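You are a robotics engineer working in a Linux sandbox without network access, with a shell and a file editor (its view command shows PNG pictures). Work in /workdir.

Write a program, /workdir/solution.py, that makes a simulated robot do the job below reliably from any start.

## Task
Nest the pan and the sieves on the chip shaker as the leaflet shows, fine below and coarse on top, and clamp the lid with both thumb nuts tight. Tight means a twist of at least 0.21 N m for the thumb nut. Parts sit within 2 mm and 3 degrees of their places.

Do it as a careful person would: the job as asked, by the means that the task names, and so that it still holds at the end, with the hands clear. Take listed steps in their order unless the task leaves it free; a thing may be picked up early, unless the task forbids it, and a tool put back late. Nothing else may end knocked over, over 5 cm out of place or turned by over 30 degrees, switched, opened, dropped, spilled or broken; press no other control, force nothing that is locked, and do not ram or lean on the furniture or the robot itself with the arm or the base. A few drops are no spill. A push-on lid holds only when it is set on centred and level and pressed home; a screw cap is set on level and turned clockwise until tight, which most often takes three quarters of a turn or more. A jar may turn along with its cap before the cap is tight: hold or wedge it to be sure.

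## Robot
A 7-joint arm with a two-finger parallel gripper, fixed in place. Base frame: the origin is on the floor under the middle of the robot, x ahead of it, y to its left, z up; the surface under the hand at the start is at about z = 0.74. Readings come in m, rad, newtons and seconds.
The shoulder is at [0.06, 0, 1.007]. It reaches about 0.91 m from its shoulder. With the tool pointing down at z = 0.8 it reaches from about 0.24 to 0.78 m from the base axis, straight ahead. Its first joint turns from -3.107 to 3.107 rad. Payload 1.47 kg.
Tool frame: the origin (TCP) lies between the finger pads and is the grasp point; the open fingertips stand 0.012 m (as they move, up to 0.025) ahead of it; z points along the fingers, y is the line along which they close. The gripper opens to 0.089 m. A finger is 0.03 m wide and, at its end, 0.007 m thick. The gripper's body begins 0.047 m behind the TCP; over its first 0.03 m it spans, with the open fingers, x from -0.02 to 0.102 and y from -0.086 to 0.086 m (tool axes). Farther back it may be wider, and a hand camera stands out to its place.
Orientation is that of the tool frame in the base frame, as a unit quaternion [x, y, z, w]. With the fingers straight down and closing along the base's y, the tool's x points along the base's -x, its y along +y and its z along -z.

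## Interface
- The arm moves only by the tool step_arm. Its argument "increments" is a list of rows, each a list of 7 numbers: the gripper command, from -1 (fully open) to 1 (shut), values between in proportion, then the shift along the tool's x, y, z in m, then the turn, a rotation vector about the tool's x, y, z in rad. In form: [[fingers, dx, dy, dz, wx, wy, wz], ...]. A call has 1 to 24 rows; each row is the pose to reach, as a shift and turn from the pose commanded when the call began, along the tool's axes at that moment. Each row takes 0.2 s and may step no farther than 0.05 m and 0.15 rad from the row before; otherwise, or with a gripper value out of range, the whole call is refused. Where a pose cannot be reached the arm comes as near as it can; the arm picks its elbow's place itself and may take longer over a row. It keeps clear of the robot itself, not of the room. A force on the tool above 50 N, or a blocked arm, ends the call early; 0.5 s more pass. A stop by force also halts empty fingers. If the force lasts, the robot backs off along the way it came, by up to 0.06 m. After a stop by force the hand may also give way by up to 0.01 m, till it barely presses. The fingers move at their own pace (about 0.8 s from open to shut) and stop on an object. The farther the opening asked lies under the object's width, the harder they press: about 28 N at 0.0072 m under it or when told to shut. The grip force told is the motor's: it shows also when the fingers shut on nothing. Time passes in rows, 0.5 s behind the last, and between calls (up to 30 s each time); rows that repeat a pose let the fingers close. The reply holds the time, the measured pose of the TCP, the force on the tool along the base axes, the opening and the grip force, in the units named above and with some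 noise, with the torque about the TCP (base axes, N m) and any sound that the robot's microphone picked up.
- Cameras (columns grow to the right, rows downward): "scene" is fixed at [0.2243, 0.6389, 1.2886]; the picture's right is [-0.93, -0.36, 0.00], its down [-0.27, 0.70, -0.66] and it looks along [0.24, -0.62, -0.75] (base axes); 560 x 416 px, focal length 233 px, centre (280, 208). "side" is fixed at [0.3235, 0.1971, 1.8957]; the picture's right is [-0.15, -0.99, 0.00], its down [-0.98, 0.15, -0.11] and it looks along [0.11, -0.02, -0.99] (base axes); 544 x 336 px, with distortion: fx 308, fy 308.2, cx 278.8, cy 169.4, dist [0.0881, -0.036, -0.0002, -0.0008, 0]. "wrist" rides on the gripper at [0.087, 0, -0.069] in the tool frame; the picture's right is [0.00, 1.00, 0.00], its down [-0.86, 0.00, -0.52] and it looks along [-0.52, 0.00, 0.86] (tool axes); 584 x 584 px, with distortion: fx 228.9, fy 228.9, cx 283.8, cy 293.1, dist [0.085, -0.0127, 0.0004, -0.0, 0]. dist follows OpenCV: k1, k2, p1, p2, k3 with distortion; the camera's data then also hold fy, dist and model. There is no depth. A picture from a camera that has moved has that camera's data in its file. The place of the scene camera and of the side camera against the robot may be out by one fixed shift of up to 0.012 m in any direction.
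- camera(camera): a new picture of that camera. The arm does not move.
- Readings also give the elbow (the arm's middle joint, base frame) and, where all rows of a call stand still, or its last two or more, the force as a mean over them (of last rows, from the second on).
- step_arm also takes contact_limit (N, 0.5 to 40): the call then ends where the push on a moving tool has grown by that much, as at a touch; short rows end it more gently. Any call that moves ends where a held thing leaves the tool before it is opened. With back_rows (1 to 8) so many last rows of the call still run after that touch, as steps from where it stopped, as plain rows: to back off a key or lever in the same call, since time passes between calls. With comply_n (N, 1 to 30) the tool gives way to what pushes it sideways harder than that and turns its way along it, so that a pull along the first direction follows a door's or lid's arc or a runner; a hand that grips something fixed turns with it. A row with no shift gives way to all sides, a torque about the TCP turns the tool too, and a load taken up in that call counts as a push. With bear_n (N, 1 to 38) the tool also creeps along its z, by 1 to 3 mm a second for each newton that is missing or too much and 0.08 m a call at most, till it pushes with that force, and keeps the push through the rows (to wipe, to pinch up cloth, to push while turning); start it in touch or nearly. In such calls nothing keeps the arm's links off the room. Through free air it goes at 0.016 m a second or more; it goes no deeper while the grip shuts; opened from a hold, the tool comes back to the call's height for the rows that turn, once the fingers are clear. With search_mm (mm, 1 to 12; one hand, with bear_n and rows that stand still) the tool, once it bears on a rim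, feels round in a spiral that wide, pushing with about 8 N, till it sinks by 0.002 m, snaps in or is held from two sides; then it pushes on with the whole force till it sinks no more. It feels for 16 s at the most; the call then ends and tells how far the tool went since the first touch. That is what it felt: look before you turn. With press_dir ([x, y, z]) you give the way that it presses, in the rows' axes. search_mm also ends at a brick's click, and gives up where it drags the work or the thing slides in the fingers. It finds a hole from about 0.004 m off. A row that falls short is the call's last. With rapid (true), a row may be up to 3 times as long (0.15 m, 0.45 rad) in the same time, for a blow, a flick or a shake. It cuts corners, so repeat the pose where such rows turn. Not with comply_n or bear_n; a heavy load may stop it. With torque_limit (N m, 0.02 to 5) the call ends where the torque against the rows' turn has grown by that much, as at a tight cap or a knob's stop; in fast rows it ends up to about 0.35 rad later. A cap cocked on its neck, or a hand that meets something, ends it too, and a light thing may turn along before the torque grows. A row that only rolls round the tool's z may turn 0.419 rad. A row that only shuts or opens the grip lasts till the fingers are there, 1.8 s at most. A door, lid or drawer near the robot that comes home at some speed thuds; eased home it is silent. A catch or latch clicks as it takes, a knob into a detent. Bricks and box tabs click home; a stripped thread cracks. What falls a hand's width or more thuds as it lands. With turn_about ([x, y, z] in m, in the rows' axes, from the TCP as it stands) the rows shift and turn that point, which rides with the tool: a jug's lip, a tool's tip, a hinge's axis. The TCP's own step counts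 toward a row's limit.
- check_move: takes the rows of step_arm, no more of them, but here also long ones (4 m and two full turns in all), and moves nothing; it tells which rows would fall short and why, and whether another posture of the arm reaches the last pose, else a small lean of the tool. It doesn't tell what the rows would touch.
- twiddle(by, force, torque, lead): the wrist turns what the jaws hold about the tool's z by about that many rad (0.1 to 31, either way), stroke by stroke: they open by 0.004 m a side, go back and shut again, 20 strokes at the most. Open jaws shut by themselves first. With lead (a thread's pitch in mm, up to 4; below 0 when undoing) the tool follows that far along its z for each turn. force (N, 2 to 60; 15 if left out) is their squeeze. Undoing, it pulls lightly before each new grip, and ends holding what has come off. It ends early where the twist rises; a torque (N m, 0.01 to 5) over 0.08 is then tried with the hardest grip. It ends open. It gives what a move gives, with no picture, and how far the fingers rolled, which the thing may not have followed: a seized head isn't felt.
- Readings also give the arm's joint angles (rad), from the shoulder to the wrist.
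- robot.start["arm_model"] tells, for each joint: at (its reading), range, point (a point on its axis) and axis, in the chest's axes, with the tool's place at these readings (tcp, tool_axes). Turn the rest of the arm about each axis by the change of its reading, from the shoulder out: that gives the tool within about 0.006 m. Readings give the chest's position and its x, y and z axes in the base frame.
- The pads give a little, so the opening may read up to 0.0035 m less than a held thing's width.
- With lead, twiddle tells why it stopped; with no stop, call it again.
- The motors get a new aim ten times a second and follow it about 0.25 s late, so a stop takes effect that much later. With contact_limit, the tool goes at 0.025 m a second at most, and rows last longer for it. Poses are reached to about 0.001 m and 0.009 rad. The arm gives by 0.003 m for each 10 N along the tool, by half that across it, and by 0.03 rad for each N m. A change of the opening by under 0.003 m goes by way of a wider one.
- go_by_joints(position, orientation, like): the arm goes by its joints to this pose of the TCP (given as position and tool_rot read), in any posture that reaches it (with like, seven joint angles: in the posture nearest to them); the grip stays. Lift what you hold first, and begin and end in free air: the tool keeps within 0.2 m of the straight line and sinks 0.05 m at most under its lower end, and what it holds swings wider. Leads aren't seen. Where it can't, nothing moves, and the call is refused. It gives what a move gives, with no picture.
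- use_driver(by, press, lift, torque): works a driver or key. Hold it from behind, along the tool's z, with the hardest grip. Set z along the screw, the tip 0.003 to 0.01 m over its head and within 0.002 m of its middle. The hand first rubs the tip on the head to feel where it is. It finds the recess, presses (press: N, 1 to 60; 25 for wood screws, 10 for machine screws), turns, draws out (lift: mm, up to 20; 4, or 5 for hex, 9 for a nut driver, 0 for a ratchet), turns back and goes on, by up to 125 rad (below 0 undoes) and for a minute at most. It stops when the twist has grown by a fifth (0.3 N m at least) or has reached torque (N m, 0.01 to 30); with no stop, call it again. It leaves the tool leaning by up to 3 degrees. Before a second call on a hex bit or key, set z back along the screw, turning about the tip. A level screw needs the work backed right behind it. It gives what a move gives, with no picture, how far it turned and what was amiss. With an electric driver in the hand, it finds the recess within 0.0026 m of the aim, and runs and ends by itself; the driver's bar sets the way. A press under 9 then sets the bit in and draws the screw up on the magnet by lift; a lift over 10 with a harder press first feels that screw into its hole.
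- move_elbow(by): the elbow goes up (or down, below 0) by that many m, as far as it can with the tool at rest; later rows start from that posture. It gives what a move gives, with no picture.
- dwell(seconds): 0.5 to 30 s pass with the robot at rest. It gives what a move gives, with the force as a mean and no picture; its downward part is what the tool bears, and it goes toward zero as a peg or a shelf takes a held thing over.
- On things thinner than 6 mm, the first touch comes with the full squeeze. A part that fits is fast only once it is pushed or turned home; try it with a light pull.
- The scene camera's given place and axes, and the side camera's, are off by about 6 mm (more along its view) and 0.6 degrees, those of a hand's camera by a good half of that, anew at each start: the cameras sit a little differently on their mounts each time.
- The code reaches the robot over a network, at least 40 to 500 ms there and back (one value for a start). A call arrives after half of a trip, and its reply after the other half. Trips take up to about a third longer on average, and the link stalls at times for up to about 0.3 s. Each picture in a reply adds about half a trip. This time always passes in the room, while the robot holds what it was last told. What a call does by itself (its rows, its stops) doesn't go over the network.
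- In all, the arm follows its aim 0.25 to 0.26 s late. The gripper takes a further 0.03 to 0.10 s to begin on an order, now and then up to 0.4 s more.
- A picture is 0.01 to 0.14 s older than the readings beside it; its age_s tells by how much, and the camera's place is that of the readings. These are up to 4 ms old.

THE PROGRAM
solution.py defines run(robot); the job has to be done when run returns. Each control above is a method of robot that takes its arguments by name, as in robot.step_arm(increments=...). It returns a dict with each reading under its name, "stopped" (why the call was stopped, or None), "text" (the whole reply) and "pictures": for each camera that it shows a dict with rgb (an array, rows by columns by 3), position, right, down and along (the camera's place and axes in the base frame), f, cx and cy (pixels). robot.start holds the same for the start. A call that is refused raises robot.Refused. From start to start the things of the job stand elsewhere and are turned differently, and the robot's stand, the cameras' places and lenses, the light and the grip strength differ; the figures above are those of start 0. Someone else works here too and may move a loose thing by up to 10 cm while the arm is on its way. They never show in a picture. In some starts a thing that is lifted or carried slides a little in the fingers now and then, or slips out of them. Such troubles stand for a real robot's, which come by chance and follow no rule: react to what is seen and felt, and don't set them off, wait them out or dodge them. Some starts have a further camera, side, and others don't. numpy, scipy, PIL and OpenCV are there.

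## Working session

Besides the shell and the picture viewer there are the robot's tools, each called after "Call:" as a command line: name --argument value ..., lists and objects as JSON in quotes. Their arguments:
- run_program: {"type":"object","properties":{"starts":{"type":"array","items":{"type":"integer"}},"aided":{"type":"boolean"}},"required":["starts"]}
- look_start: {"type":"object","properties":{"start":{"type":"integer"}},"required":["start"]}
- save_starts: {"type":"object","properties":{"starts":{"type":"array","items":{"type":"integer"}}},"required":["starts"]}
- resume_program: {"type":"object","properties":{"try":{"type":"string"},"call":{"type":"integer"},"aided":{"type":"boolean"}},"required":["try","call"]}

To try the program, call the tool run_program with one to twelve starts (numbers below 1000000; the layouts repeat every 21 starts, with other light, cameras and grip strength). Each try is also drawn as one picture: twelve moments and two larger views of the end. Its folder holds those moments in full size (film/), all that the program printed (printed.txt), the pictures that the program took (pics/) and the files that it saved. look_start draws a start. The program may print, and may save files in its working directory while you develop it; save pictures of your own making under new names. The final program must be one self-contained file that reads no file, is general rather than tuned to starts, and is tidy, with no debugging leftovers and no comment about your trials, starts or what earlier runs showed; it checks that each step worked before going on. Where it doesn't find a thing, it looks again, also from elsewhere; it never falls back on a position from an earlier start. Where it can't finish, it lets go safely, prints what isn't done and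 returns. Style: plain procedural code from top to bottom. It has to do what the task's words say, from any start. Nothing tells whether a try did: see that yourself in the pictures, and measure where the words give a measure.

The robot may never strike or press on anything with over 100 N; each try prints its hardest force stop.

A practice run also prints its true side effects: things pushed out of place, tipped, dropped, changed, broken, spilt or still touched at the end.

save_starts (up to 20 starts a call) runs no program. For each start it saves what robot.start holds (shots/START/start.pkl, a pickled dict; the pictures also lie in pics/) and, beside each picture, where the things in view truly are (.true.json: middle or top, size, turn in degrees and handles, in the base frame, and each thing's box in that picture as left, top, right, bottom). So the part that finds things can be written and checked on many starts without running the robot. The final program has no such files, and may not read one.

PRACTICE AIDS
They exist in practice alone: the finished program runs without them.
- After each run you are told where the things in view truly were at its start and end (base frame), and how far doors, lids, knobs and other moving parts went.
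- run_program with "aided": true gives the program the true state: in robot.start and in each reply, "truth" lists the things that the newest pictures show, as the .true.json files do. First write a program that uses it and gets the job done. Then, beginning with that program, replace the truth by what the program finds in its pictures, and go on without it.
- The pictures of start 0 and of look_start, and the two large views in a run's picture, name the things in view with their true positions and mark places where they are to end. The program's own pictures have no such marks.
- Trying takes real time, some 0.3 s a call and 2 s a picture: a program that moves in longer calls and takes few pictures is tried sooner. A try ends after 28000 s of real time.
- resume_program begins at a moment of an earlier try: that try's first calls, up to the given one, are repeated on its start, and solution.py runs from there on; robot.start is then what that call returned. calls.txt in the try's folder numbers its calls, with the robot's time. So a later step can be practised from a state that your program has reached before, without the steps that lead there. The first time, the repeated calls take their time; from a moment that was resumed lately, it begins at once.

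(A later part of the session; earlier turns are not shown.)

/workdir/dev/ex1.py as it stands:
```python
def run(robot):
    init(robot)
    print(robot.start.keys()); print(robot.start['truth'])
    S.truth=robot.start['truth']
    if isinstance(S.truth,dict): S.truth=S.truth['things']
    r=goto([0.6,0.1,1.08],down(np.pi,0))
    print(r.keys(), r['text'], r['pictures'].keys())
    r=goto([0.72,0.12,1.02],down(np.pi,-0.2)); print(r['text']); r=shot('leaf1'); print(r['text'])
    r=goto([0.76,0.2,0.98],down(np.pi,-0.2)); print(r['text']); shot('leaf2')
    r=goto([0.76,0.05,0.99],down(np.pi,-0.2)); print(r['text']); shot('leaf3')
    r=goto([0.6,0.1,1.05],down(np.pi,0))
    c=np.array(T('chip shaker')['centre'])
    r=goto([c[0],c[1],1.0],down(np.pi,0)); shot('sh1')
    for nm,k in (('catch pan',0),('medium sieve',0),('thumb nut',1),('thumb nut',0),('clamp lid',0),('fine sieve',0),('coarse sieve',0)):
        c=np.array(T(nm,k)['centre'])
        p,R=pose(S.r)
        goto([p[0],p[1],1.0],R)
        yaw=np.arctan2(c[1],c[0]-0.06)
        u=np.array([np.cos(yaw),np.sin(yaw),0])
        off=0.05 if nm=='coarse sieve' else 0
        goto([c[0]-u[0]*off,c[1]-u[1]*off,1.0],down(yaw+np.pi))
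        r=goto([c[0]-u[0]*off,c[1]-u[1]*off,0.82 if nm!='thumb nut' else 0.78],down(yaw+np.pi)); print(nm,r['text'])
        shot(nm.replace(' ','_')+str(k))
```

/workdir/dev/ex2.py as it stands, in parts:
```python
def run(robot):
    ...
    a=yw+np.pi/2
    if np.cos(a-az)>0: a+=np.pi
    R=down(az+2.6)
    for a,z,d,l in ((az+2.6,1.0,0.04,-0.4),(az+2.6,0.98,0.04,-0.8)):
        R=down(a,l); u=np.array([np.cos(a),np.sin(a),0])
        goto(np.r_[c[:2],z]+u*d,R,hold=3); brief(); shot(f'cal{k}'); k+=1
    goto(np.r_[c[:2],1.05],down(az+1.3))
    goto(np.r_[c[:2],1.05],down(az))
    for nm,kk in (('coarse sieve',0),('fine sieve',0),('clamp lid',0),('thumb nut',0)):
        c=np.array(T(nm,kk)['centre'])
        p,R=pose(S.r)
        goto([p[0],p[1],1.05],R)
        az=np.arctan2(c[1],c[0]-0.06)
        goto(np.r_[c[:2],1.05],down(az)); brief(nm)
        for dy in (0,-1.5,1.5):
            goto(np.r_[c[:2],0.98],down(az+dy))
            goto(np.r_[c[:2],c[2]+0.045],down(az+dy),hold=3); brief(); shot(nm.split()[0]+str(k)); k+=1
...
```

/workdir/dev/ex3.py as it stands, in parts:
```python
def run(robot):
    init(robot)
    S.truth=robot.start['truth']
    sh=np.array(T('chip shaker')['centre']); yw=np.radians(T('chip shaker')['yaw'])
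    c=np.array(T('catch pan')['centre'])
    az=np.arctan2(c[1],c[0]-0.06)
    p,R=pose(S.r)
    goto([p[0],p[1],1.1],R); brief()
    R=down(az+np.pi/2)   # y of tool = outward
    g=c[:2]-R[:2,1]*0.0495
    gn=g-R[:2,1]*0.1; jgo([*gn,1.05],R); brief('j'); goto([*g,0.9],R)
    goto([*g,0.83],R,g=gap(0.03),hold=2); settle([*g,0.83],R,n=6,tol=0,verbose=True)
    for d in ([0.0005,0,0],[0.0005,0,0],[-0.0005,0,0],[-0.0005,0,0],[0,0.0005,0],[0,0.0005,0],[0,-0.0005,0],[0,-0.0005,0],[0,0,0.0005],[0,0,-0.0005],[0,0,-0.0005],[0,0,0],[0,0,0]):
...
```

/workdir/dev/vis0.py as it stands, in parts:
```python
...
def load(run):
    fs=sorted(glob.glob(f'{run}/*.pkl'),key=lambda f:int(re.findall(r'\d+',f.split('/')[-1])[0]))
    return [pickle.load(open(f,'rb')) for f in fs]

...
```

View /tmp/a.png

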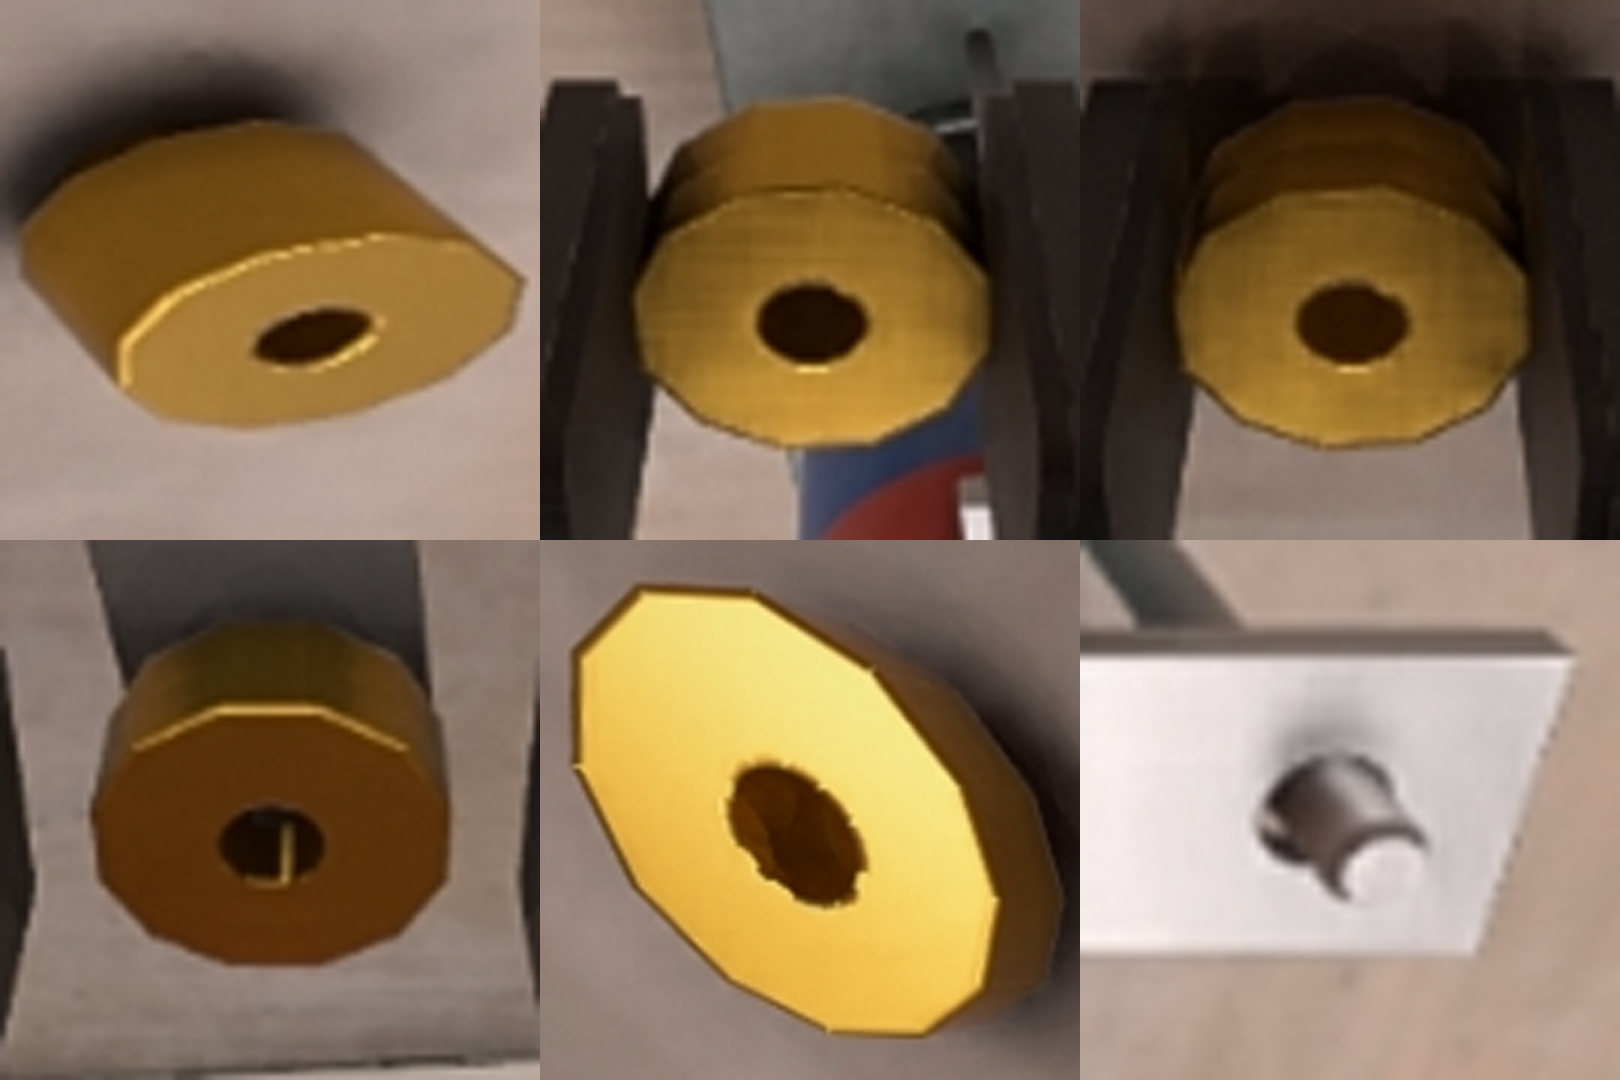

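```bash
cd /workdir; python3 - <<'E'
import pickle,json
st=pickle.load(open('shots/3/start.pkl','rb'))
print({k:v for k,v in st.items() if k not in('pictures','text','truth')})
print({k:v for k,v in st['pictures']['wrist'].items() if k!='rgb'})
print({k:v for k,v in st['pictures']['scene'].items() if k!='rgb'})
r=pickle.load(open('runs/011_start3/s3.pkl','rb')); print(r['state']['text']); print({k:v for k,v in r['pictures']['wrist'].items() if k!='rgb'})
E
cat runs/010_start18/printed.txt | cut -c1-330 | tail -40
```

```text
{'stopped': None, 't': 0.0, 'position': [0.4048, -0.3403, 1.0447], 'tool_rot': [0.0, 1.0, 0.0, 0.0], 'ft_force': [0.0, -0.2, -0.5], 'ft_torque': [-0.01, 0.01, 0.02], 'finger_gap': 0.0886, 'gripper_force': 0.1, 'joint angles': [-1.103, 0.017, 0.326, 1.798, -0.007, 1.326, 2.367], 'elbow': [0.1001, -0.0397, 1.2995], 'chest position': [0.0, -0.0, 1.0071], 'chest axes': [[1.0, 0.0004, 0.0], [-0.0004, 1.0, 0.0], [0.0, 0.0, 1.0]], 'arm_model': {'at': [-1.10287, 0.01763, 0.3269, 1.79804, -0.00628, 1.32697, 2.36667], 'range': [[-3.05433, 3.05433], [-2.02458, 2.05949], [-3.05433, 3.05433], [-0.05236, 3.15905], [-3.05433, 3.05433], [-1.65806, 3.10669], [-3.05433, 3.05433]], 'point': [[0.06, 0.0, 0.0], [0.06, 0.0, 0.0], [0.0623, -0.0046, 0.293], [0.0998, -0.0414, 0.2921], [0.3504, -0.2872, 0.2846], [0.3504, -0.2872, 0.2846], [0.4047, -0.3404, 0.1876]], 'axis': [[0.0, 0.0, 1.0], [0.8925, 0.4511, 0.0], [0.0079, -0.0157, 0.9998], [0.7004, 0.7137, 0.0056], [0.6936, -0.6787, -0.2415], [0.6993, 0.7148, -0.0005], [-0.0004, -0.0003, -1.0]], 'slides': [False, False, False, False, False, False, False], 'tcp': [0.4046, -0.3405, 0.0378], 'tool_axes': [[-1.0, -0.0004, 0.0003], [-0.0004, 1.0, -0.0003], [-0.0004, -0.0003, -1.0]]}}
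{'position': array([ 0.3195, -0.3413,  1.1141]), 'right': array([ 7.e-04,  1.e+00, -5.e-04]), 'down': array([ 8.561e-01, -4.000e-04,  5.169e-01]), 'along': array([ 5.169e-01, -8.000e-04, -8.561e-01]), 'f': 228.9, 'cx': 283.8, 'cy': 293.1, 'fy': 228.9, 'dist': array([ 0.085 , -0.0127,  0.0004, -0.    ,  0.    ]), 'model': 'radial', 'age_s': 0.017}
{'position': array([ 0.0603, -0.6386,  1.2929]), 'right': array([ 0.7419, -0.6705,  0.    ]), 'down': array([-0.3421, -0.3785, -0.8601]), 'along': array([ 0.5767,  0.6381, -0.5102]), 'f': 229.7, 'cx': 280.0, 'cy': 208.0, 'age_s': 0.091}
t: 17.3
position: [0.622, -0.3107, 1.0315]
tool_rot: [-0.564, 0.826, -0.001, -0.002]
ft_force: [-1.0, -0.3, -1.1]
mean force: [0.03, -0.55, 0.14]
ft_torque: [0.01, 0.02, -0.04]
finger_gap: 0.0886
gripper_force: 0.1
joint angles: [-0.649, 0.679, 0.279, 0.915, -0.178, 1.566, 1.513]
elbow: [0.2458, -0.1198, 1.2026]
joints allow a turn about the tool's z of: [1.571, -4.712]
chest position: [0.0, -0.0, 1.0071]
chest axes: [[1.0, 0.0, 0.0], [0.0, 1.0, 0.0], [0.0, 0.0, 1.0]]
{'position': array([ 0.5915, -0.3922,  1.101 ]), 'right': array([-9.311e-01,  3.649e-01, -4.000e-04]), 'down': array([0.313 , 0.7991, 0.5132]), 'along': array([ 0.1876,  0.4777, -0.8583]), 'f': 228.9, 'cx': 283.8, 'cy': 293.1, 'fy': 228.9, 'dist': array([ 0.085 , -0.0127,  0.0004, -0.    ,  0.    ]), 'model': 'radial', 'age_s': 0.04}
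start t 245.2 [0.54, -0.2195, 0.98] [1.0, -0.005, 0.001, -0.005] F [-0.1, -0.5, -0.5] M [-0.01, -0.01, 0.02] gap 0.029 28.1 q [-0.59, 0.19, 0.171, 1.772, -0.024, 1.185, -0.401] 
     ['mean force: [0.25, -0.26, -0.38]']
   settle [-0.9 -0.6  0.5] [ 4.  0. -2.]
   settle [0.3 0.4 0.5] [ 4.  0. -2.]
      TRUTH thumb nut [0.541, -0.215, 0.961] 16.0 1 [0.952, 0.969]
      TRUTH thumb nut [0.621, -0.322, 0.748] -22.0 0 [0.74, 0.756]
touch t 250.7 [0.5427, -0.2148, 0.9707] [1.0, 0.002, 0.001, -0.003] F [0.2, 1.1, 0.1] M [0.03, 0.0, -0.02] gap 0.0289 27.8 q [-0.581, 0.195, 0.175, 1.791, -0.03, 1.159, -0.4] stopped in row 6: the force on the tool changed by as much as was asked; the commanded pose now lies on the row's line, as far along as the tool got
     ["stopped in row 6: the force on the tool changed by as much as was asked; the commanded pose now lies on the row's line, as far along as the tool got"]
      TRUTH thumb nut [0.542, -0.215, 0.951] 16.0 0 [0.943, 0.959]
      TRUTH thumb nut [0.621, -0.322, 0.748] -22.0 0 [0.74, 0.756]
turn t 252.8 [0.542, -0.2152, 0.9706] [0.766, -0.643, 0.0, -0.003] F [-0.5, 3.0, 3.3] M [0.02, 0.06, 0.02] gap 0.0289 28.2 q [-0.463, 0.19, 0.042, 1.798, -0.002, 1.152, 0.979] 
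      TRUTH thumb nut [0.542, -0.215, 0.951] -64.0 0 [0.943, 0.959]
      TRUTH thumb nut [0.621, -0.322, 0.748] -22.0 0 [0.74, 0.756]
turn t 254.9 [0.5415, -0.2148, 0.9701] [-0.169, 0.986, 0.0, 0.002] F [-3.6, 3.9, 3.9] M [-0.01, 0.0, 0.06] gap 0.0289 27.7 q [-0.342, 0.188, -0.086, 1.801, 0.021, 1.15, 2.368] 
      TRUTH thumb nut [0.542, -0.215, 0.951] -145.0 0 [0.943, 0.959]
      TRUTH thumb nut [0.621, -0.322, 0.748] -22.0 0 [0.74, 0.756]
twiddle t 315.4 [0.5417, -0.2145, 0.9674] [0.007, 1.0, 0.001, 0.001] F [0.2, 0.5, -0.1] M [0.0, 0.01, 0.01] gap 0.0438 0.0 q [-0.103, 0.202, -0.347, 1.805, 0.079, 1.147, 2.681] 
     ['mean force: [-0.11, 0.31, -0.24]', 'fingers rolled: 16.057', 'strokes: 6']
      TRUTH chip shaker [0.47, -0.222, 0.844] 6.0 0 [0.74, 0.947]
      TRUTH clamp lid [0.471, -0.222, 0.945] 6.0 0 [0.93, 0.96]
      TRUTH thumb nut [0.542, -0.215, 0.948] 15.0 0 [0.94, 0.956]
      TRUTH thumb nut [0.621, -0.322, 0.748] -22.0 0 [0.74, 0.756]
twiddle t 375.0 [0.5423, -0.2142, 0.9648] [0.01, 1.0, -0.006, 0.005] F [-0.2, 0.6, 0.7] M [0.01, 0.0, 0.01] gap 0.0444 0.0 q [-0.042, 0.199, -0.405, 1.824, 0.079, 1.122, 2.69] 
     ['mean force: [-0.05, 0.05, 0.1]', 'fingers rolled: 15.708', 'strokes: 6']
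      TRUTH chip shaker [0.47, -0.222, 0.844] 6.0 0 [0.74, 0.947]
      TRUTH clamp lid [0.471, -0.222, 0.945] 6.0 0 [0.93, 0.96]
      TRUTH thumb nut [0.542, -0.215, 0.944] -166.0 0 [0.936, 0.952]
      TRUTH thumb nut [0.621, -0.322, 0.748] -22.0 0 [0.74, 0.756]
twiddle t 440.8 [0.5421, -0.2146, 0.9623] [0.958, -0.287, 0.01, 0.004] F [0.3, 0.5, 0.1] M [0.02, 0.02, -0.01] gap 0.0444 0.1 q [-0.223, 0.185, -0.209, 1.838, 0.037, 1.103, 0.138] the twist at the wrist rose to the torque asked for
     ['mean force: [-0.03, 0.07, -0.11]', 'fingers rolled: 12.985', 'strokes: 7', 'stopped: the twist at the wrist rose to the torque asked for']
      TRUTH chip shaker [0.47, -0.222, 0.844] 6.0 0 [0.74, 0.947]
      TRUTH clamp lid [0.473, -0.222, 0.952] 7.0 8 [0.924, 0.979]
      TRUTH thumb nut [0.542, -0.215, 0.942] -137.0 0 [0.934, 0.95]
      TRUTH thumb nut [0.621, -0.322, 0.748] -22.0 0 [0.74, 0.756]
```

```bash
mkdir -p /workdir/src; cd /workdir; cat > src/p1_base.py <<'E'
"""Nest the pan and the sieves on the chip shaker, put the lid on and tighten both thumb nuts.

Lengths are in m, angles in rad. A pose is a 4 x 4 matrix in the base frame; the frame of a
thing has its origin in the middle of its underside and z along its axis.
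"""
import itertools
import re
from types import SimpleNamespace

import cv2
import numpy as np
from scipy.optimize import least_squares
from scipy.spatial.transform import Rotation

# The parts, bottom to top, and their dimensions.
BOWLS = ('pan', 'fine sieve', 'medium sieve', 'coarse sieve')
BOWL_R, BOWL_WALL, BOWL_H, SKIRT = 0.051, 0.003, 0.042, 0.008
BASE_L, BASE_W, BASE_H = 0.100, 0.070, 0.046
RING_IN, RING_OUT, RING_H = 0.048, 0.054, 0.054
ROD_X, ROD_R, ROD_H = 0.072, 0.0037, 0.207
LID_R, LID_H, BAR_L, BAR_W, BAR_H, HOLE_R = 0.053, 0.003, 0.088, 0.014, 0.006, 0.0053
KNOB_R, KNOB_H = 0.012, 0.030
NUT_R, NUT_H, NUT_HOLE, PITCH = 0.015, 0.016, 0.0044, 0.00125
STACK_H = BASE_H + 4 * (BOWL_H - SKIRT) + SKIRT
TABLE_Z = 0.74

FULL_GAP = 0.089
X, Y, Z = np.eye(3)

S = SimpleNamespace()


class Failed(Exception):
    """A step cannot be finished."""


# ---------------------------------------------------------------- geometry

def frame(position=(0, 0, 0), axes=np.eye(3)):
    pose = np.eye(4)
    pose[:3, :3], pose[:3, 3] = axes, position
    return pose


def turn(rotvec):
    return frame(axes=cv2.Rodrigues(np.asarray(rotvec, float))[0])


def upright(position, yaw=0.0):
    return frame(position) @ turn(yaw * Z)


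def raised(pose, height):
    return frame(height * Z) @ pose


def inverse(pose):
    return frame(-pose[:3, 3] @ pose[:3, :3], pose[:3, :3].T)


def place(pose, points):
    return points @ np.swapaxes(pose[..., :3, :3], -1, -2) + pose[..., None, :3, 3]


def rotvec_of(pose):
    return Rotation.from_matrix(pose[..., :3, :3]).as_rotvec()


def yaw_of(pose):
    return np.arctan2(pose[1, 0] - pose[0, 1], pose[0, 0] + pose[1, 1])


def tilt_of(pose):
    return np.arccos(min(abs(pose[2, 2]), 1.0))


def apart(a, b):
    """Horizontal distance between two poses."""
    return np.linalg.norm(a[:2, 3] - b[:2, 3])


def wrap(angle, period=2 * np.pi):
    return (angle + period / 2) % period - period / 2


def nudged(pose, by):
    """The pose shifted by by[:3] and turned by by[3:], both in its own axes."""
    return pose @ frame(by[:3]) @ turn(by[3:])


def tip_reach(gap):
    """How far the fingertips stand ahead of the TCP."""
    return 0.025 - 0.013 * (max(gap, 0) / FULL_GAP) ** 1.7


def hand_boxes(gap):
    """The hand as boxes (low corner, high corner) in the tool frame; fingers come first."""
    half, tip = gap / 2, tip_reach(gap)
    boxes = []
    for width, inner, outer, back, front in ((0.016, half, half + 0.008, 0.024, 0.0),
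                                             (0.016, half, half + 0.020, 0.062, 0.018),
                                             (0.020, half / 2, half + 0.044, 0.100, 0.055)):
        boxes.append([(-width, inner, tip - back), (width, outer, tip - front)])
        boxes.append([(-width, -outer, tip - back), (width, -inner, tip - front)])
    boxes += [[(-0.027, -0.055, -0.090), (0.027, 0.055, -0.047)],
              [(-0.058, -0.055, -0.290), (0.040, 0.055, -0.085)],
              [(0.030, -0.008, -0.135), (0.085, 0.008, -0.075)],
              [(0.068, -0.014, -0.095), (0.104, 0.014, -0.055)]]
    return np.array(boxes)


def corners(box):
    return np.array(list(itertools.product(*box.T)))


# ---------------------------------------------------------------- the things' edges

def circle(radius, z, count, x=0.0):
    """Edges are arrays of rows: a point, then the edge's direction there."""
    angle = (np.arange(count) + 0.5) * 2 * np.pi / count
    cos, sin, zero = np.cos(angle), np.sin(angle), np.zeros(count)
    return np.column_stack([x + radius * cos, radius * sin, zero + z, -sin, cos, zero])


def line(start, end, count):
    start, span = np.asarray(start, float), np.subtract(end, start)
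    points = start + span * ((np.arange(count) + 0.5) / count)[:, None]
    return np.hstack([points, np.tile(span / np.linalg.norm(span), (count, 1))])


def polygon(vertices, spacing):
    ends = zip(vertices, np.roll(vertices, -1, axis=0))
    return np.vstack([line(a, b, max(2, int(np.linalg.norm(b - a) / spacing))) for a, b in ends])


def rectangle(x, y, z, spacing):
    return polygon(np.array([(x, -y, z), (x, y, z), (-x, y, z), (-x, -y, z)]), spacing)


def facing(edges, eye):
    """The part of an anticlockwise level outline whose wall is seen from the eye."""
    sight = eye - edges[:, :3]
    outward = np.cross(edges[:, 3:], Z)
    return edges[(sight * outward).sum(1) > 0.1 * np.linalg.norm(sight, axis=1)]


def flanks(radius, low, high, count, eye, x=0.0):
    """The two outline edges of an upright cylinder."""
    across = np.cross(eye - x * X, Z)
    across *= radius / (np.linalg.norm(across) + 1e-9)
    feet = (x * X + across, x * X - across)
    return np.vstack([line(foot + low * Z, foot + high * Z, count) for foot in feet])


def unhidden(edges, eye, radius, low, high):
    """The edges that are not behind an upright cylinder on the axis."""
    points = edges[:, :3]
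    seen = np.ones(len(points), bool)
    for z in np.linspace(low, high, 12):
        share = (z - points[:, 2]) / (eye[2] - points[:, 2])
        crossing = points[:, :2] + share[:, None] * (eye[:2] - points[:, :2])
        seen &= (share < 0) | (np.linalg.norm(crossing, axis=1) > radius)
    return edges[seen]


def outline(kind, eye):
    """The edges of a thing that show from the eye, all in the thing's own frame."""
    if kind in BOWLS:
        return np.vstack([circle(BOWL_R, BOWL_H, 72), circle(BOWL_R - BOWL_WALL, BOWL_H, 72),
                          facing(circle(BOWL_R, SKIRT, 48), eye)])
    if kind == 'nut':
        top, bottom = (polygon(circle(NUT_R, z, 12)[:, :3], 0.002) for z in (NUT_H, 0))
        return np.vstack([top, facing(bottom, eye), circle(NUT_HOLE, NUT_H, 16)])
    if kind == 'lid':
        disc = circle(LID_R, LID_H, 60)
        flat = np.vstack([disc[np.abs(disc[:, 1]) > BAR_W + 0.003], rectangle(BAR_L, BAR_W, BAR_H, 0.006),
                          circle(HOLE_R, BAR_H, 16, ROD_X), circle(HOLE_R, BAR_H, 16, -ROD_X)])
        return np.vstack([unhidden(flat, eye, KNOB_R + 0.001, BAR_H, KNOB_H), circle(KNOB_R, KNOB_H - 0.001, 16),
                          flanks(KNOB_R, BAR_H, KNOB_H - 0.002, 4, eye)])
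    edges = [rectangle(BASE_L, BASE_W, BASE_H, 0.012), circle(RING_IN, RING_H, 60), circle(RING_OUT, RING_H, 60)]
    for x in (ROD_X, -ROD_X):
        edges += [flanks(ROD_R, RING_H, ROD_H - 0.003, 20, eye, x), circle(ROD_R, ROD_H, 8, x)]
    return unhidden(np.vstack(edges), eye, BOWL_R + 0.001, RING_H + 0.001, S.stack) if S.stack else np.vstack(edges)
E
cat > src/p2_vision.py <<'E'


# ---------------------------------------------------------------- pictures

def camera_axes(picture):
    return Rotation.from_matrix(np.column_stack([picture['right'], picture['down'], picture['along']])).as_matrix()


def make_view(picture, reading):
    """A wrist picture with the hand's pose, its edge strengths and where the hand hides the room."""
    rgb = picture['rgb'].astype(np.float32)
    view = SimpleNamespace(
        hand=frame(reading['position'], camera_axes(picture) @ S.told_axes.T),
        focal=np.array([picture['f'], picture.get('fy', picture['f'])]),
        centre=np.array([picture['cx'], picture['cy']]) - 0.5,
        dist=np.array(picture.get('dist', np.zeros(5))),
        colour=cv2.GaussianBlur(rgb, (0, 0), 1.0) + 4,
        image=cv2.GaussianBlur(16 * np.sqrt(rgb + 4), (0, 0), 0.6))
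    dx, dy = (cv2.Sobel(view.image, -1, *order) / 8 for order in ((1, 0), (0, 1)))
    view.slopes = np.dstack([(dx * dx - dy * dy).sum(2), (2 * dx * dy).sum(2)])
    view.open = np.zeros(rgb.shape[:2], np.uint8)
    view.open[4:-4, 4:-4] = 1
    for box in hand_boxes(reading['finger_gap'])[:7]:
        pixels = project(view, place(view.hand, corners(box)))
        cv2.fillConvexPoly(view.open, cv2.convexHull(pixels.round().astype(np.int32)), 0)
    view.open[int(project(view, place(view.hand, np.array([[0.027, 0, -0.047]])))[0, 1]):] = 0
    return view


def project(view, points, mount=None):
    camera = view.hand @ (S.mount if mount is None else mount)
    local = (points - camera[:3, 3]) @ camera[:3, :3]
    x, y = (np.clip(local[..., i] / np.maximum(local[..., 2], 1e-3), -2, 2) for i in (0, 1))
    k1, k2, p1, p2, k3 = view.dist
    r2 = x * x + y * y
    scale = 1 + r2 * (k1 + r2 * (k2 + r2 * k3))
    return view.centre + view.focal * np.stack([x * scale + 2 * p1 * x * y + p2 * (r2 + 2 * x * x),
                                                y * scale + 2 * p2 * x * y + p1 * (r2 + 2 * y * y)], -1)


def sample(image, pixels, method=cv2.INTER_LINEAR):
    pixels = np.atleast_3d(pixels if pixels.ndim > 2 else pixels[None]).astype(np.float32)
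    return cv2.remap(image, pixels[..., 0], pixels[..., 1], method)


def edges_in(view, kind, pose):
    return outline(kind, (inverse(pose) @ view.hand @ S.mount)[:3, 3])


def trace(view, edges, poses):
    """Pixels, normals in the picture and visibility of a thing's edges at one or many poses."""
    pixels = project(view, place(poses, edges[:, :3]))
    along = project(view, place(poses, edges[:, :3] + 1e-4 * edges[:, 3:])) - pixels
    normals = along[..., ::-1] * (1, -1) / (np.linalg.norm(along, axis=-1, keepdims=True) + 1e-12)
    return pixels, normals, sample(view.open, pixels, cv2.INTER_NEAREST).reshape(pixels.shape[:-1]) > 0


def evidence(views, kind, poses, blur=0.0):
    """For each pose, from 0 to 1: how much of the thing's outline the pictures show there."""
    total, count = 0, 0
    for view in views:
        edges = edges_in(view, kind, poses[len(poses) // 2])
        slopes = cv2.GaussianBlur(view.slopes, (0, 0), blur) if blur else view.slopes
        pixels, normals, seen = trace(view, edges[::2] if blur else edges, poses)
        slope, (nx, ny) = sample(slopes, pixels), np.moveaxis(normals, -1, 0)
        strength = np.sqrt(np.maximum(slope[..., 0] * (nx * nx - ny * ny) + slope[..., 1] * 2 * nx * ny, 0))
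        total = total + (seen * strength / (strength + 6)).sum(1)
        count = count + seen.sum(1)
    return total / np.maximum(count, 0.4 * seen.shape[1])


def match_edges(view, kind, pose, reach):
    """The picture's edges within reach pixels of the outline: model points, pixels, normals."""
    edges = edges_in(view, kind, pose)
    pixels, normals, seen = trace(view, edges, pose)
    steps = np.arange(-reach - 1, reach + 1.01, 0.25)
    across = pixels[:, None] + steps[:, None] * normals[:, None]
    sideways = normals[:, None, ::-1] * (1, -1)
    profile = sum(sample(view.image, across + k * sideways, cv2.INTER_CUBIC) for k in (-1, 0, 1)) / 3
    slope = np.linalg.norm(profile[:, 4:] - profile[:, :-4], axis=2)
    before, middle, after, steps = slope[:, :-2], slope[:, 1:-1], slope[:, 2:], steps[3:-3]
    merit = (middle > before) * (middle >= after) * np.sqrt(middle) * np.exp(-0.5 * (steps / (0.6 * reach)) ** 2)
    best = np.arange(len(edges)), merit.argmax(1)
    bend = np.minimum(before[best] - 2 * middle[best] + after[best], -1e-6)
    offset = steps[best[1]] + 0.125 * (before[best] - after[best]) / bend
    good = seen & (merit[best] > 0) & (middle[best] > 3)
    return edges[good, :3], (pixels + offset[:, None] * normals)[good], normals[good]


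def misfit(view, pose, matches, mount=None):
    points, pixels, normals = matches
    return ((project(view, place(pose, points), mount) - pixels) * normals).sum(1)


LEVEL, UPRIGHT, FREE = (0, 1, 5), (0, 1, 2, 5), (0, 1, 2, 3, 4, 5)


def refine(views, kind, pose, free=LEVEL, reaches=(3, 2, 1.5)):
    """Fit the pose to the edges, to a fraction of a pixel. free names the axes that may change."""
    basis = np.diag([1e-3] * 3 + [2e-2] * 3)[list(free)]
    for reach in reaches:
        matches = [match_edges(view, kind, pose, reach) for view in views]

        def residuals(change):
            moved = nudged(pose, change @ basis)
            return np.concatenate([misfit(v, moved, m) for v, m in zip(views, matches)] + [0.05 * change])

        fit = least_squares(residuals, np.zeros(len(free)), loss='cauchy', f_scale=reach / 5, max_nfev=15)
        pose = nudged(pose, fit.x @ basis)
    return pose


def best_fit(views, kind, guesses, free=LEVEL, tries=3):
    """Refine the most likely of the guessed poses; gives the best pose and its evidence."""
    rough = np.concatenate([evidence(views, kind, guesses[i:i + 2000], 1.2) for i in range(0, len(guesses), 2000)])
    fits = np.array([refine(views, kind, guesses[i], free) for i in np.argsort(-rough)[:tries]])
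    scores = [evidence(views, kind, fit[None])[0] for fit in fits]
    return fits[np.argmax(scores)], max(scores)


def spread(pose, *ranges):
    """The pose nudged by all combinations of the values given for x, y, z and the three turns."""
    changes = np.array(list(itertools.product(*ranges)), float)
    poses = np.tile(np.eye(4), (len(changes), 1, 1))
    poses[:, :3, :3], poses[:, :3, 3] = Rotation.from_rotvec(changes[:, 3:]).as_matrix(), changes[:, :3]
    return pose @ poses


def span(reach, step):
    return np.arange(-round(reach / step), round(reach / step) + 1) * step


# ---------------------------------------------------------------- finding things

def coloured(view, kind):
    """Where the picture has the colour of this kind of thing (of the knob, for the lid)."""
    r, g, b = np.moveaxis(view.colour / S.white, -1, 0)
    if kind == 'fine sieve':
        mask = (g > 1.25 * r) & (g > 1.2 * b)
    elif kind == 'medium sieve':
        mask = (b > 1.5 * r) & (b > 1.2 * g)
    elif kind == 'coarse sieve':
        mask = (r > 1.7 * g) & (g < 1.3 * b)
    elif kind == 'nut':
        mask = (g > 1.6 * b) & (r > 0.95 * g) & (r > 0.25)
    elif kind == 'shaker':
        mask = (g > 1.04 * r) & (g < 1.4 * r) & (np.abs(b / g - 1) < 0.12) & (g > 0.2)
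    else:
        mask = (np.maximum(r, b) < 0.5) & (np.abs(r / g - 1.05) < 0.25) & (np.abs(b / g - 1) < 0.25)
    return (mask & (view.open > 0)).astype(np.float32)


def blob_size(kind):
    """Height and radius of the coloured blob that gives a thing away."""
    return {'nut': (0.010, 0.014), 'lid': (0.020, 0.011), 'shaker': (BASE_H, 0.075)}.get(kind, (0.030, 0.052))


def blobs(views, kind, count):
    """Places on the table where the pictures show a blob of the thing's colour and size."""
    height, radius = blob_size(kind)
    cell = 0.004
    xs, ys = np.meshgrid(span(1.0, cell) + S.shoulder[0], span(1.0, cell) + S.shoulder[1])
    grid = np.dstack([xs, ys, np.full_like(xs, S.table + height)])
    colour, cover = 0, 0
    for view in views:
        pixels = project(view, grid)
        camera = (view.hand @ S.mount)[:3, 3]
        weight = sample(view.open, pixels, cv2.INTER_NEAREST) / np.linalg.norm(grid - camera, axis=2) ** 4
        colour, cover = colour + weight * sample(coloured(view, kind), pixels), cover + weight
    share = (colour / np.maximum(cover, 3.0)).astype(np.float32)
    inner, outer = (cv2.GaussianBlur(share, (0, 0), k * radius / cell) for k in (0.6, 1.5))
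    response = inner - outer
    peaks = (response == cv2.dilate(response, np.ones((7, 7)))) & (response > 0.08)
    peaks &= np.linalg.norm(grid[..., :2] - S.shoulder[:2], axis=2) > 0.15
    return grid[peaks][np.argsort(-response[peaks])[:count]] - height * Z


def showing(views, kind, pose):
    """The views that have most of the thing in them, nearest first."""
    views = [v for v in views if trace(v, edges_in(v, kind, pose), pose)[2].mean() > 0.55]
    return sorted(views, key=lambda v: np.linalg.norm((v.hand @ S.mount - pose)[:3, 3]))


def fit_near(views, kind, pose, reach, yaws=(0,)):
    """The best pose on the table within reach of this one, and its evidence."""
    offsets = span(reach, 0.002 if kind == 'nut' else 0.003)
    return best_fit(views, kind, spread(pose, offsets, offsets, [0], [0], [0], yaws))


SEEN = 0.4


def find(views, kind):
    """The poses of the things of a kind that stand on the table in these views, surest first."""
    reach, yaws = {'nut': (0.008, [0]), 'lid': (0.009, span(np.pi / 2, 0.06)),
                   'shaker': (0.021, span(np.pi / 2, 0.05))}.get(kind, (0.021, [0]))
    found = []
    for spot in blobs(views, kind, 3 if kind == 'shaker' else 8):
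        near = showing(views, kind, upright(spot))[:1]
        if near:
            pose, score = fit_near(near, kind, upright(spot), reach, yaws)
            if score > SEEN and all(apart(pose, other) > 0.02 for _, other in found):
                found.append((score, pose))
    return [(score, pose) for score, pose in sorted(found, key=lambda item: -item[0])]


def calibrate(views, things):
    """Fit the camera's mount, the table's height and the things' poses to all views together."""
    poses = [pose for _, pose in things]
    for first in (True, False, False):
        sightings = []
        for index, ((kind, _), pose) in enumerate(zip(things, poses)):
            for view in showing(views, kind, pose):
                local, score = fit_near([view], kind, pose, 0.009) if first else (pose, 1)
                if score > SEEN:
                    sightings.append((index, view, match_edges(view, kind, local, 1.5)))

        def unpack(change):
            moves = [(x, y, change[6], 0, 0, 20 * yaw) for x, y, yaw in change[7:].reshape(-1, 3)]
            return nudged(S.mount, change[:6] * 1e-3), [nudged(p, np.multiply(m, 1e-3)) for p, m in zip(poses, moves)]

        def residuals(change):
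            mount, moved = unpack(change)
            return np.concatenate([misfit(view, moved[i], matches, mount) for i, view, matches in sightings]
                                  + [0.05 * change])

        fit = least_squares(residuals, np.zeros(7 + 3 * len(poses)), loss='soft_l1' if first else 'cauchy',
                            f_scale=0.3, max_nfev=20)
        S.mount, poses = unpack(fit.x)
        S.table += fit.x[6] * 1e-3
    return poses
E
cat > dev/util.py <<'E'
import pickle, json, glob, time, sys
src=''.join(open(f'/workdir/src/{f}').read() for f in ('p1_base.py','p2_vision.py'))
exec(compile(src,'src','exec'))
np.set_printoptions(precision=4,suppress=True,linewidth=170)
def tool(r): return frame(r['position'],Rotation.from_quat(r['tool_rot']).as_matrix())
def setup(start):
    st=pickle.load(open(f'/workdir/shots/{start}/start.pkl','rb'))
    pic=st['pictures']['wrist']
    S.mount=inverse(tool(st))@frame(pic['position'],camera_axes(pic))
    S.told_axes=S.mount[:3,:3].copy(); S.table=TABLE_Z; S.stack=0; S.shoulder=np.array([0.06,0,1.007]); S.white=np.array([200,195,195.],np.float32)
    return st
def truth(start):
    T={}
    for f in glob.glob(f'/workdir/shots/{start}/pics/*.true.json'):
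        for t in json.load(open(f))['things']: T[(t['name'],tuple(t['centre']))]=t
    return list(T.values())
def loadview(f):
    r=pickle.load(open(f,'rb')); pic=r['pictures']['wrist']
    if 'state' in r: st=r['state']
    else:
        R=camera_axes(pic)@S.told_axes.T
        st=dict(position=pic['position']-np.array([-1.82,-1.06,0.05])*1e-3-R@[0.0867,0,-0.0692],finger_gap=0.089)
    v=make_view(pic,st); v.rgb=pic['rgb']; return v
def overlay(v,items,size=584,crop=True,pad=20):
    px=[]
    for kind,pose in items:
        p,n,seen=trace(v,edges_in(v,kind,pose),pose); px.append(p[seen] if seen.any() else p)
    px=np.vstack(px) if px else np.zeros((0,2))
    if crop:
        c=(px.min(0)+px.max(0))/2; h=(px.max(0)-px.min(0)).max()/2+pad; lo=c-h; s=size/(2*h)
    else: lo=np.zeros(2); s=size/584
    M=np.array([[s,0,-lo[0]*s],[0,s,-lo[1]*s]])
    im=cv2.warpAffine(v.rgb[...,::-1].copy(),M,(size,size),flags=cv2.INTER_CUBIC)
    m=cv2.warpAffine(v.open,M,(size,size),flags=cv2.INTER_NEAREST)
    cv2.drawContours(im,cv2.findContours(m,cv2.RETR_LIST,cv2.CHAIN_APPROX_SIMPLE)[0],-1,(255,0,255),1)
    for q in (px-lo)*s: cv2.circle(im,(int(q[0]*16),int(q[1]*16)),16 if crop else 8,(0,255,255),-1,cv2.LINE_AA,4)
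    return im
def sheet(ims,n=3,f='/tmp/a.png'):
    ims=list(ims)
    while len(ims)%n: ims.append(ims[0]*0)
    cv2.imwrite(f,np.vstack([np.hstack(ims[i:i+n]) for i in range(0,len(ims),n)]))
NAMES={'chip shaker':'shaker','catch pan':'pan','clamp lid':'lid','thumb nut':'nut'}
E
cat > t10.py <<'E'
exec(open('dev/util.py').read())
ims=[]
for s in map(int,sys.argv[1:]):
    setup(s); T=truth(s)
    vs=[loadview(f'runs/011_start{s}/s{i}.pkl') for i in range(6)]
    things=[]
    for kind in ('shaker',)+BOWLS+('lid','nut'):
        t=time.time(); f=find(vs[:3],kind)
        tr=[np.array(x['centre'][:2]) for x in T if NAMES.get(x['name'],x['name'])==kind]
        print(s,kind,[(round(float(sc),2),round(1000*min(np.linalg.norm(p[:2,3]-c) for c in tr),1)) for sc,p in f],round(time.time()-t,1))
        things+=[(kind,p) for sc,p in f[:2 if kind=='nut' else 1]]
    t=time.time(); m0=S.mount.copy()
    poses=calibrate(vs,things)
    d=inverse(m0)@S.mount
    print('cal',S.mount[:3,3]*1000,rotvec_of(d)*1000,S.table,round(time.time()-t,1))
    for (kind,_),p in zip(things,poses):
        tr=[np.array(x['centre'][:2]) for x in T if NAMES.get(x['name'],x['name'])==kind]
        print('    ',kind,1000*min((p[:2,3]-c for c in tr),key=np.linalg.norm),end='')
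    print()
    ims+=[overlay(vs[i],[(k,p) for (k,_),p in zip(things,poses)],crop=False) for i in (1,3,4)]
sheet(ims)
E
python3 t10.py 9 3 1
```

```text
9 shaker [(0.8, np.float64(5.0))] 1.8
9 pan [(0.76, np.float64(5.7))] 2.6
9 fine sieve [(0.49, np.float64(10.9))] 0.7
9 medium sieve [(0.75, np.float64(5.4))] 0.6
9 coarse sieve [(0.62, np.float64(10.6))] 0.6
9 lid [(0.71, np.float64(5.4))] 3.8
9 nut [(0.84, np.float64(5.6)), (0.84, np.float64(5.0))] 1.7
cal [ 84.7292  -0.7654 -68.6096] [-3.867   0.2071  0.7251] 0.738725358480679 22.5
     shaker [ 0.428  -0.0422]     pan [ 0.5811 -0.2059]     fine sieve [-0.2284  0.1663]     medium sieve [0.4804 0.2974]     coarse sieve [0.5794 0.5195]     lid [-0.2763  0.6736]     nut [0.5435 0.2994]     nut [0.3103 0.2853]
3 shaker [(0.71, np.float64(4.1))] 4.3
3 pan [(0.76, np.float64(282.3)), (0.76, np.float64(697.3)), (0.72, np.float64(5.8))] 2.7
3 fine sieve [(0.43, np.float64(7.1))] 0.6
3 medium sieve [(0.7, np.float64(2.8))] 0.6
3 coarse sieve [(0.47, np.float64(16.8)), (0.42, np.float64(548.0))] 1.3
3 lid [(0.75, np.float64(6.7))] 3.3
3 nut [(0.85, np.float64(7.0)), (0.84, np.float64(5.4)), (0.41, np.float64(478.9))] 1.2
cal [ 88.1998  -3.5115 -65.9179] [ 1.8591 -0.8419 -4.8014] 0.7387392400842429 23.1
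     shaker [ 0.6507 -0.5516]     pan [ 246.2797 -148.8103]     fine sieve [ 0.3102 -0.0941]     medium sieve [ 0.2933 -0.7983]     coarse sieve [ 0.3232 -0.0985]     lid [-0.603   0.6628]     nut [-0.2479  0.0081]     nut [ 0.3632 -0.2738]
1 shaker [(0.75, np.float64(0.3)), (0.41, np.float64(404.8))] 3.2
1 pan [(0.74, np.float64(4.5)), (0.73, np.float64(244.5)), (0.41, np.float64(742.0))] 3.3
1 fine sieve [(0.77, np.float64(4.5))] 0.7
1 medium sieve [(0.47, np.float64(7.0))] 0.6
1 coarse sieve [(0.69, np.float64(3.4))] 0.7
1 lid [(0.78, np.float64(3.5))] 3.7
1 nut [(0.78, np.float64(3.6)), (0.78, np.float64(2.8))] 1.8
cal [ 92.047   -3.0156 -73.2562] [-3.9706  4.5714 -7.6488] 0.7389348267987318 25.6
     shaker [0.2911 0.91  ]     pan [0.0448 0.3835]     fine sieve [-0.4973  0.7111]     medium sieve [0.0897 0.7951]     coarse sieve [-0.0763  1.4626]     lid [-0.6774  0.7586]     nut [-0.031   0.5061]     nut [-0.3949  1.1463]
```

View /tmp/a.png

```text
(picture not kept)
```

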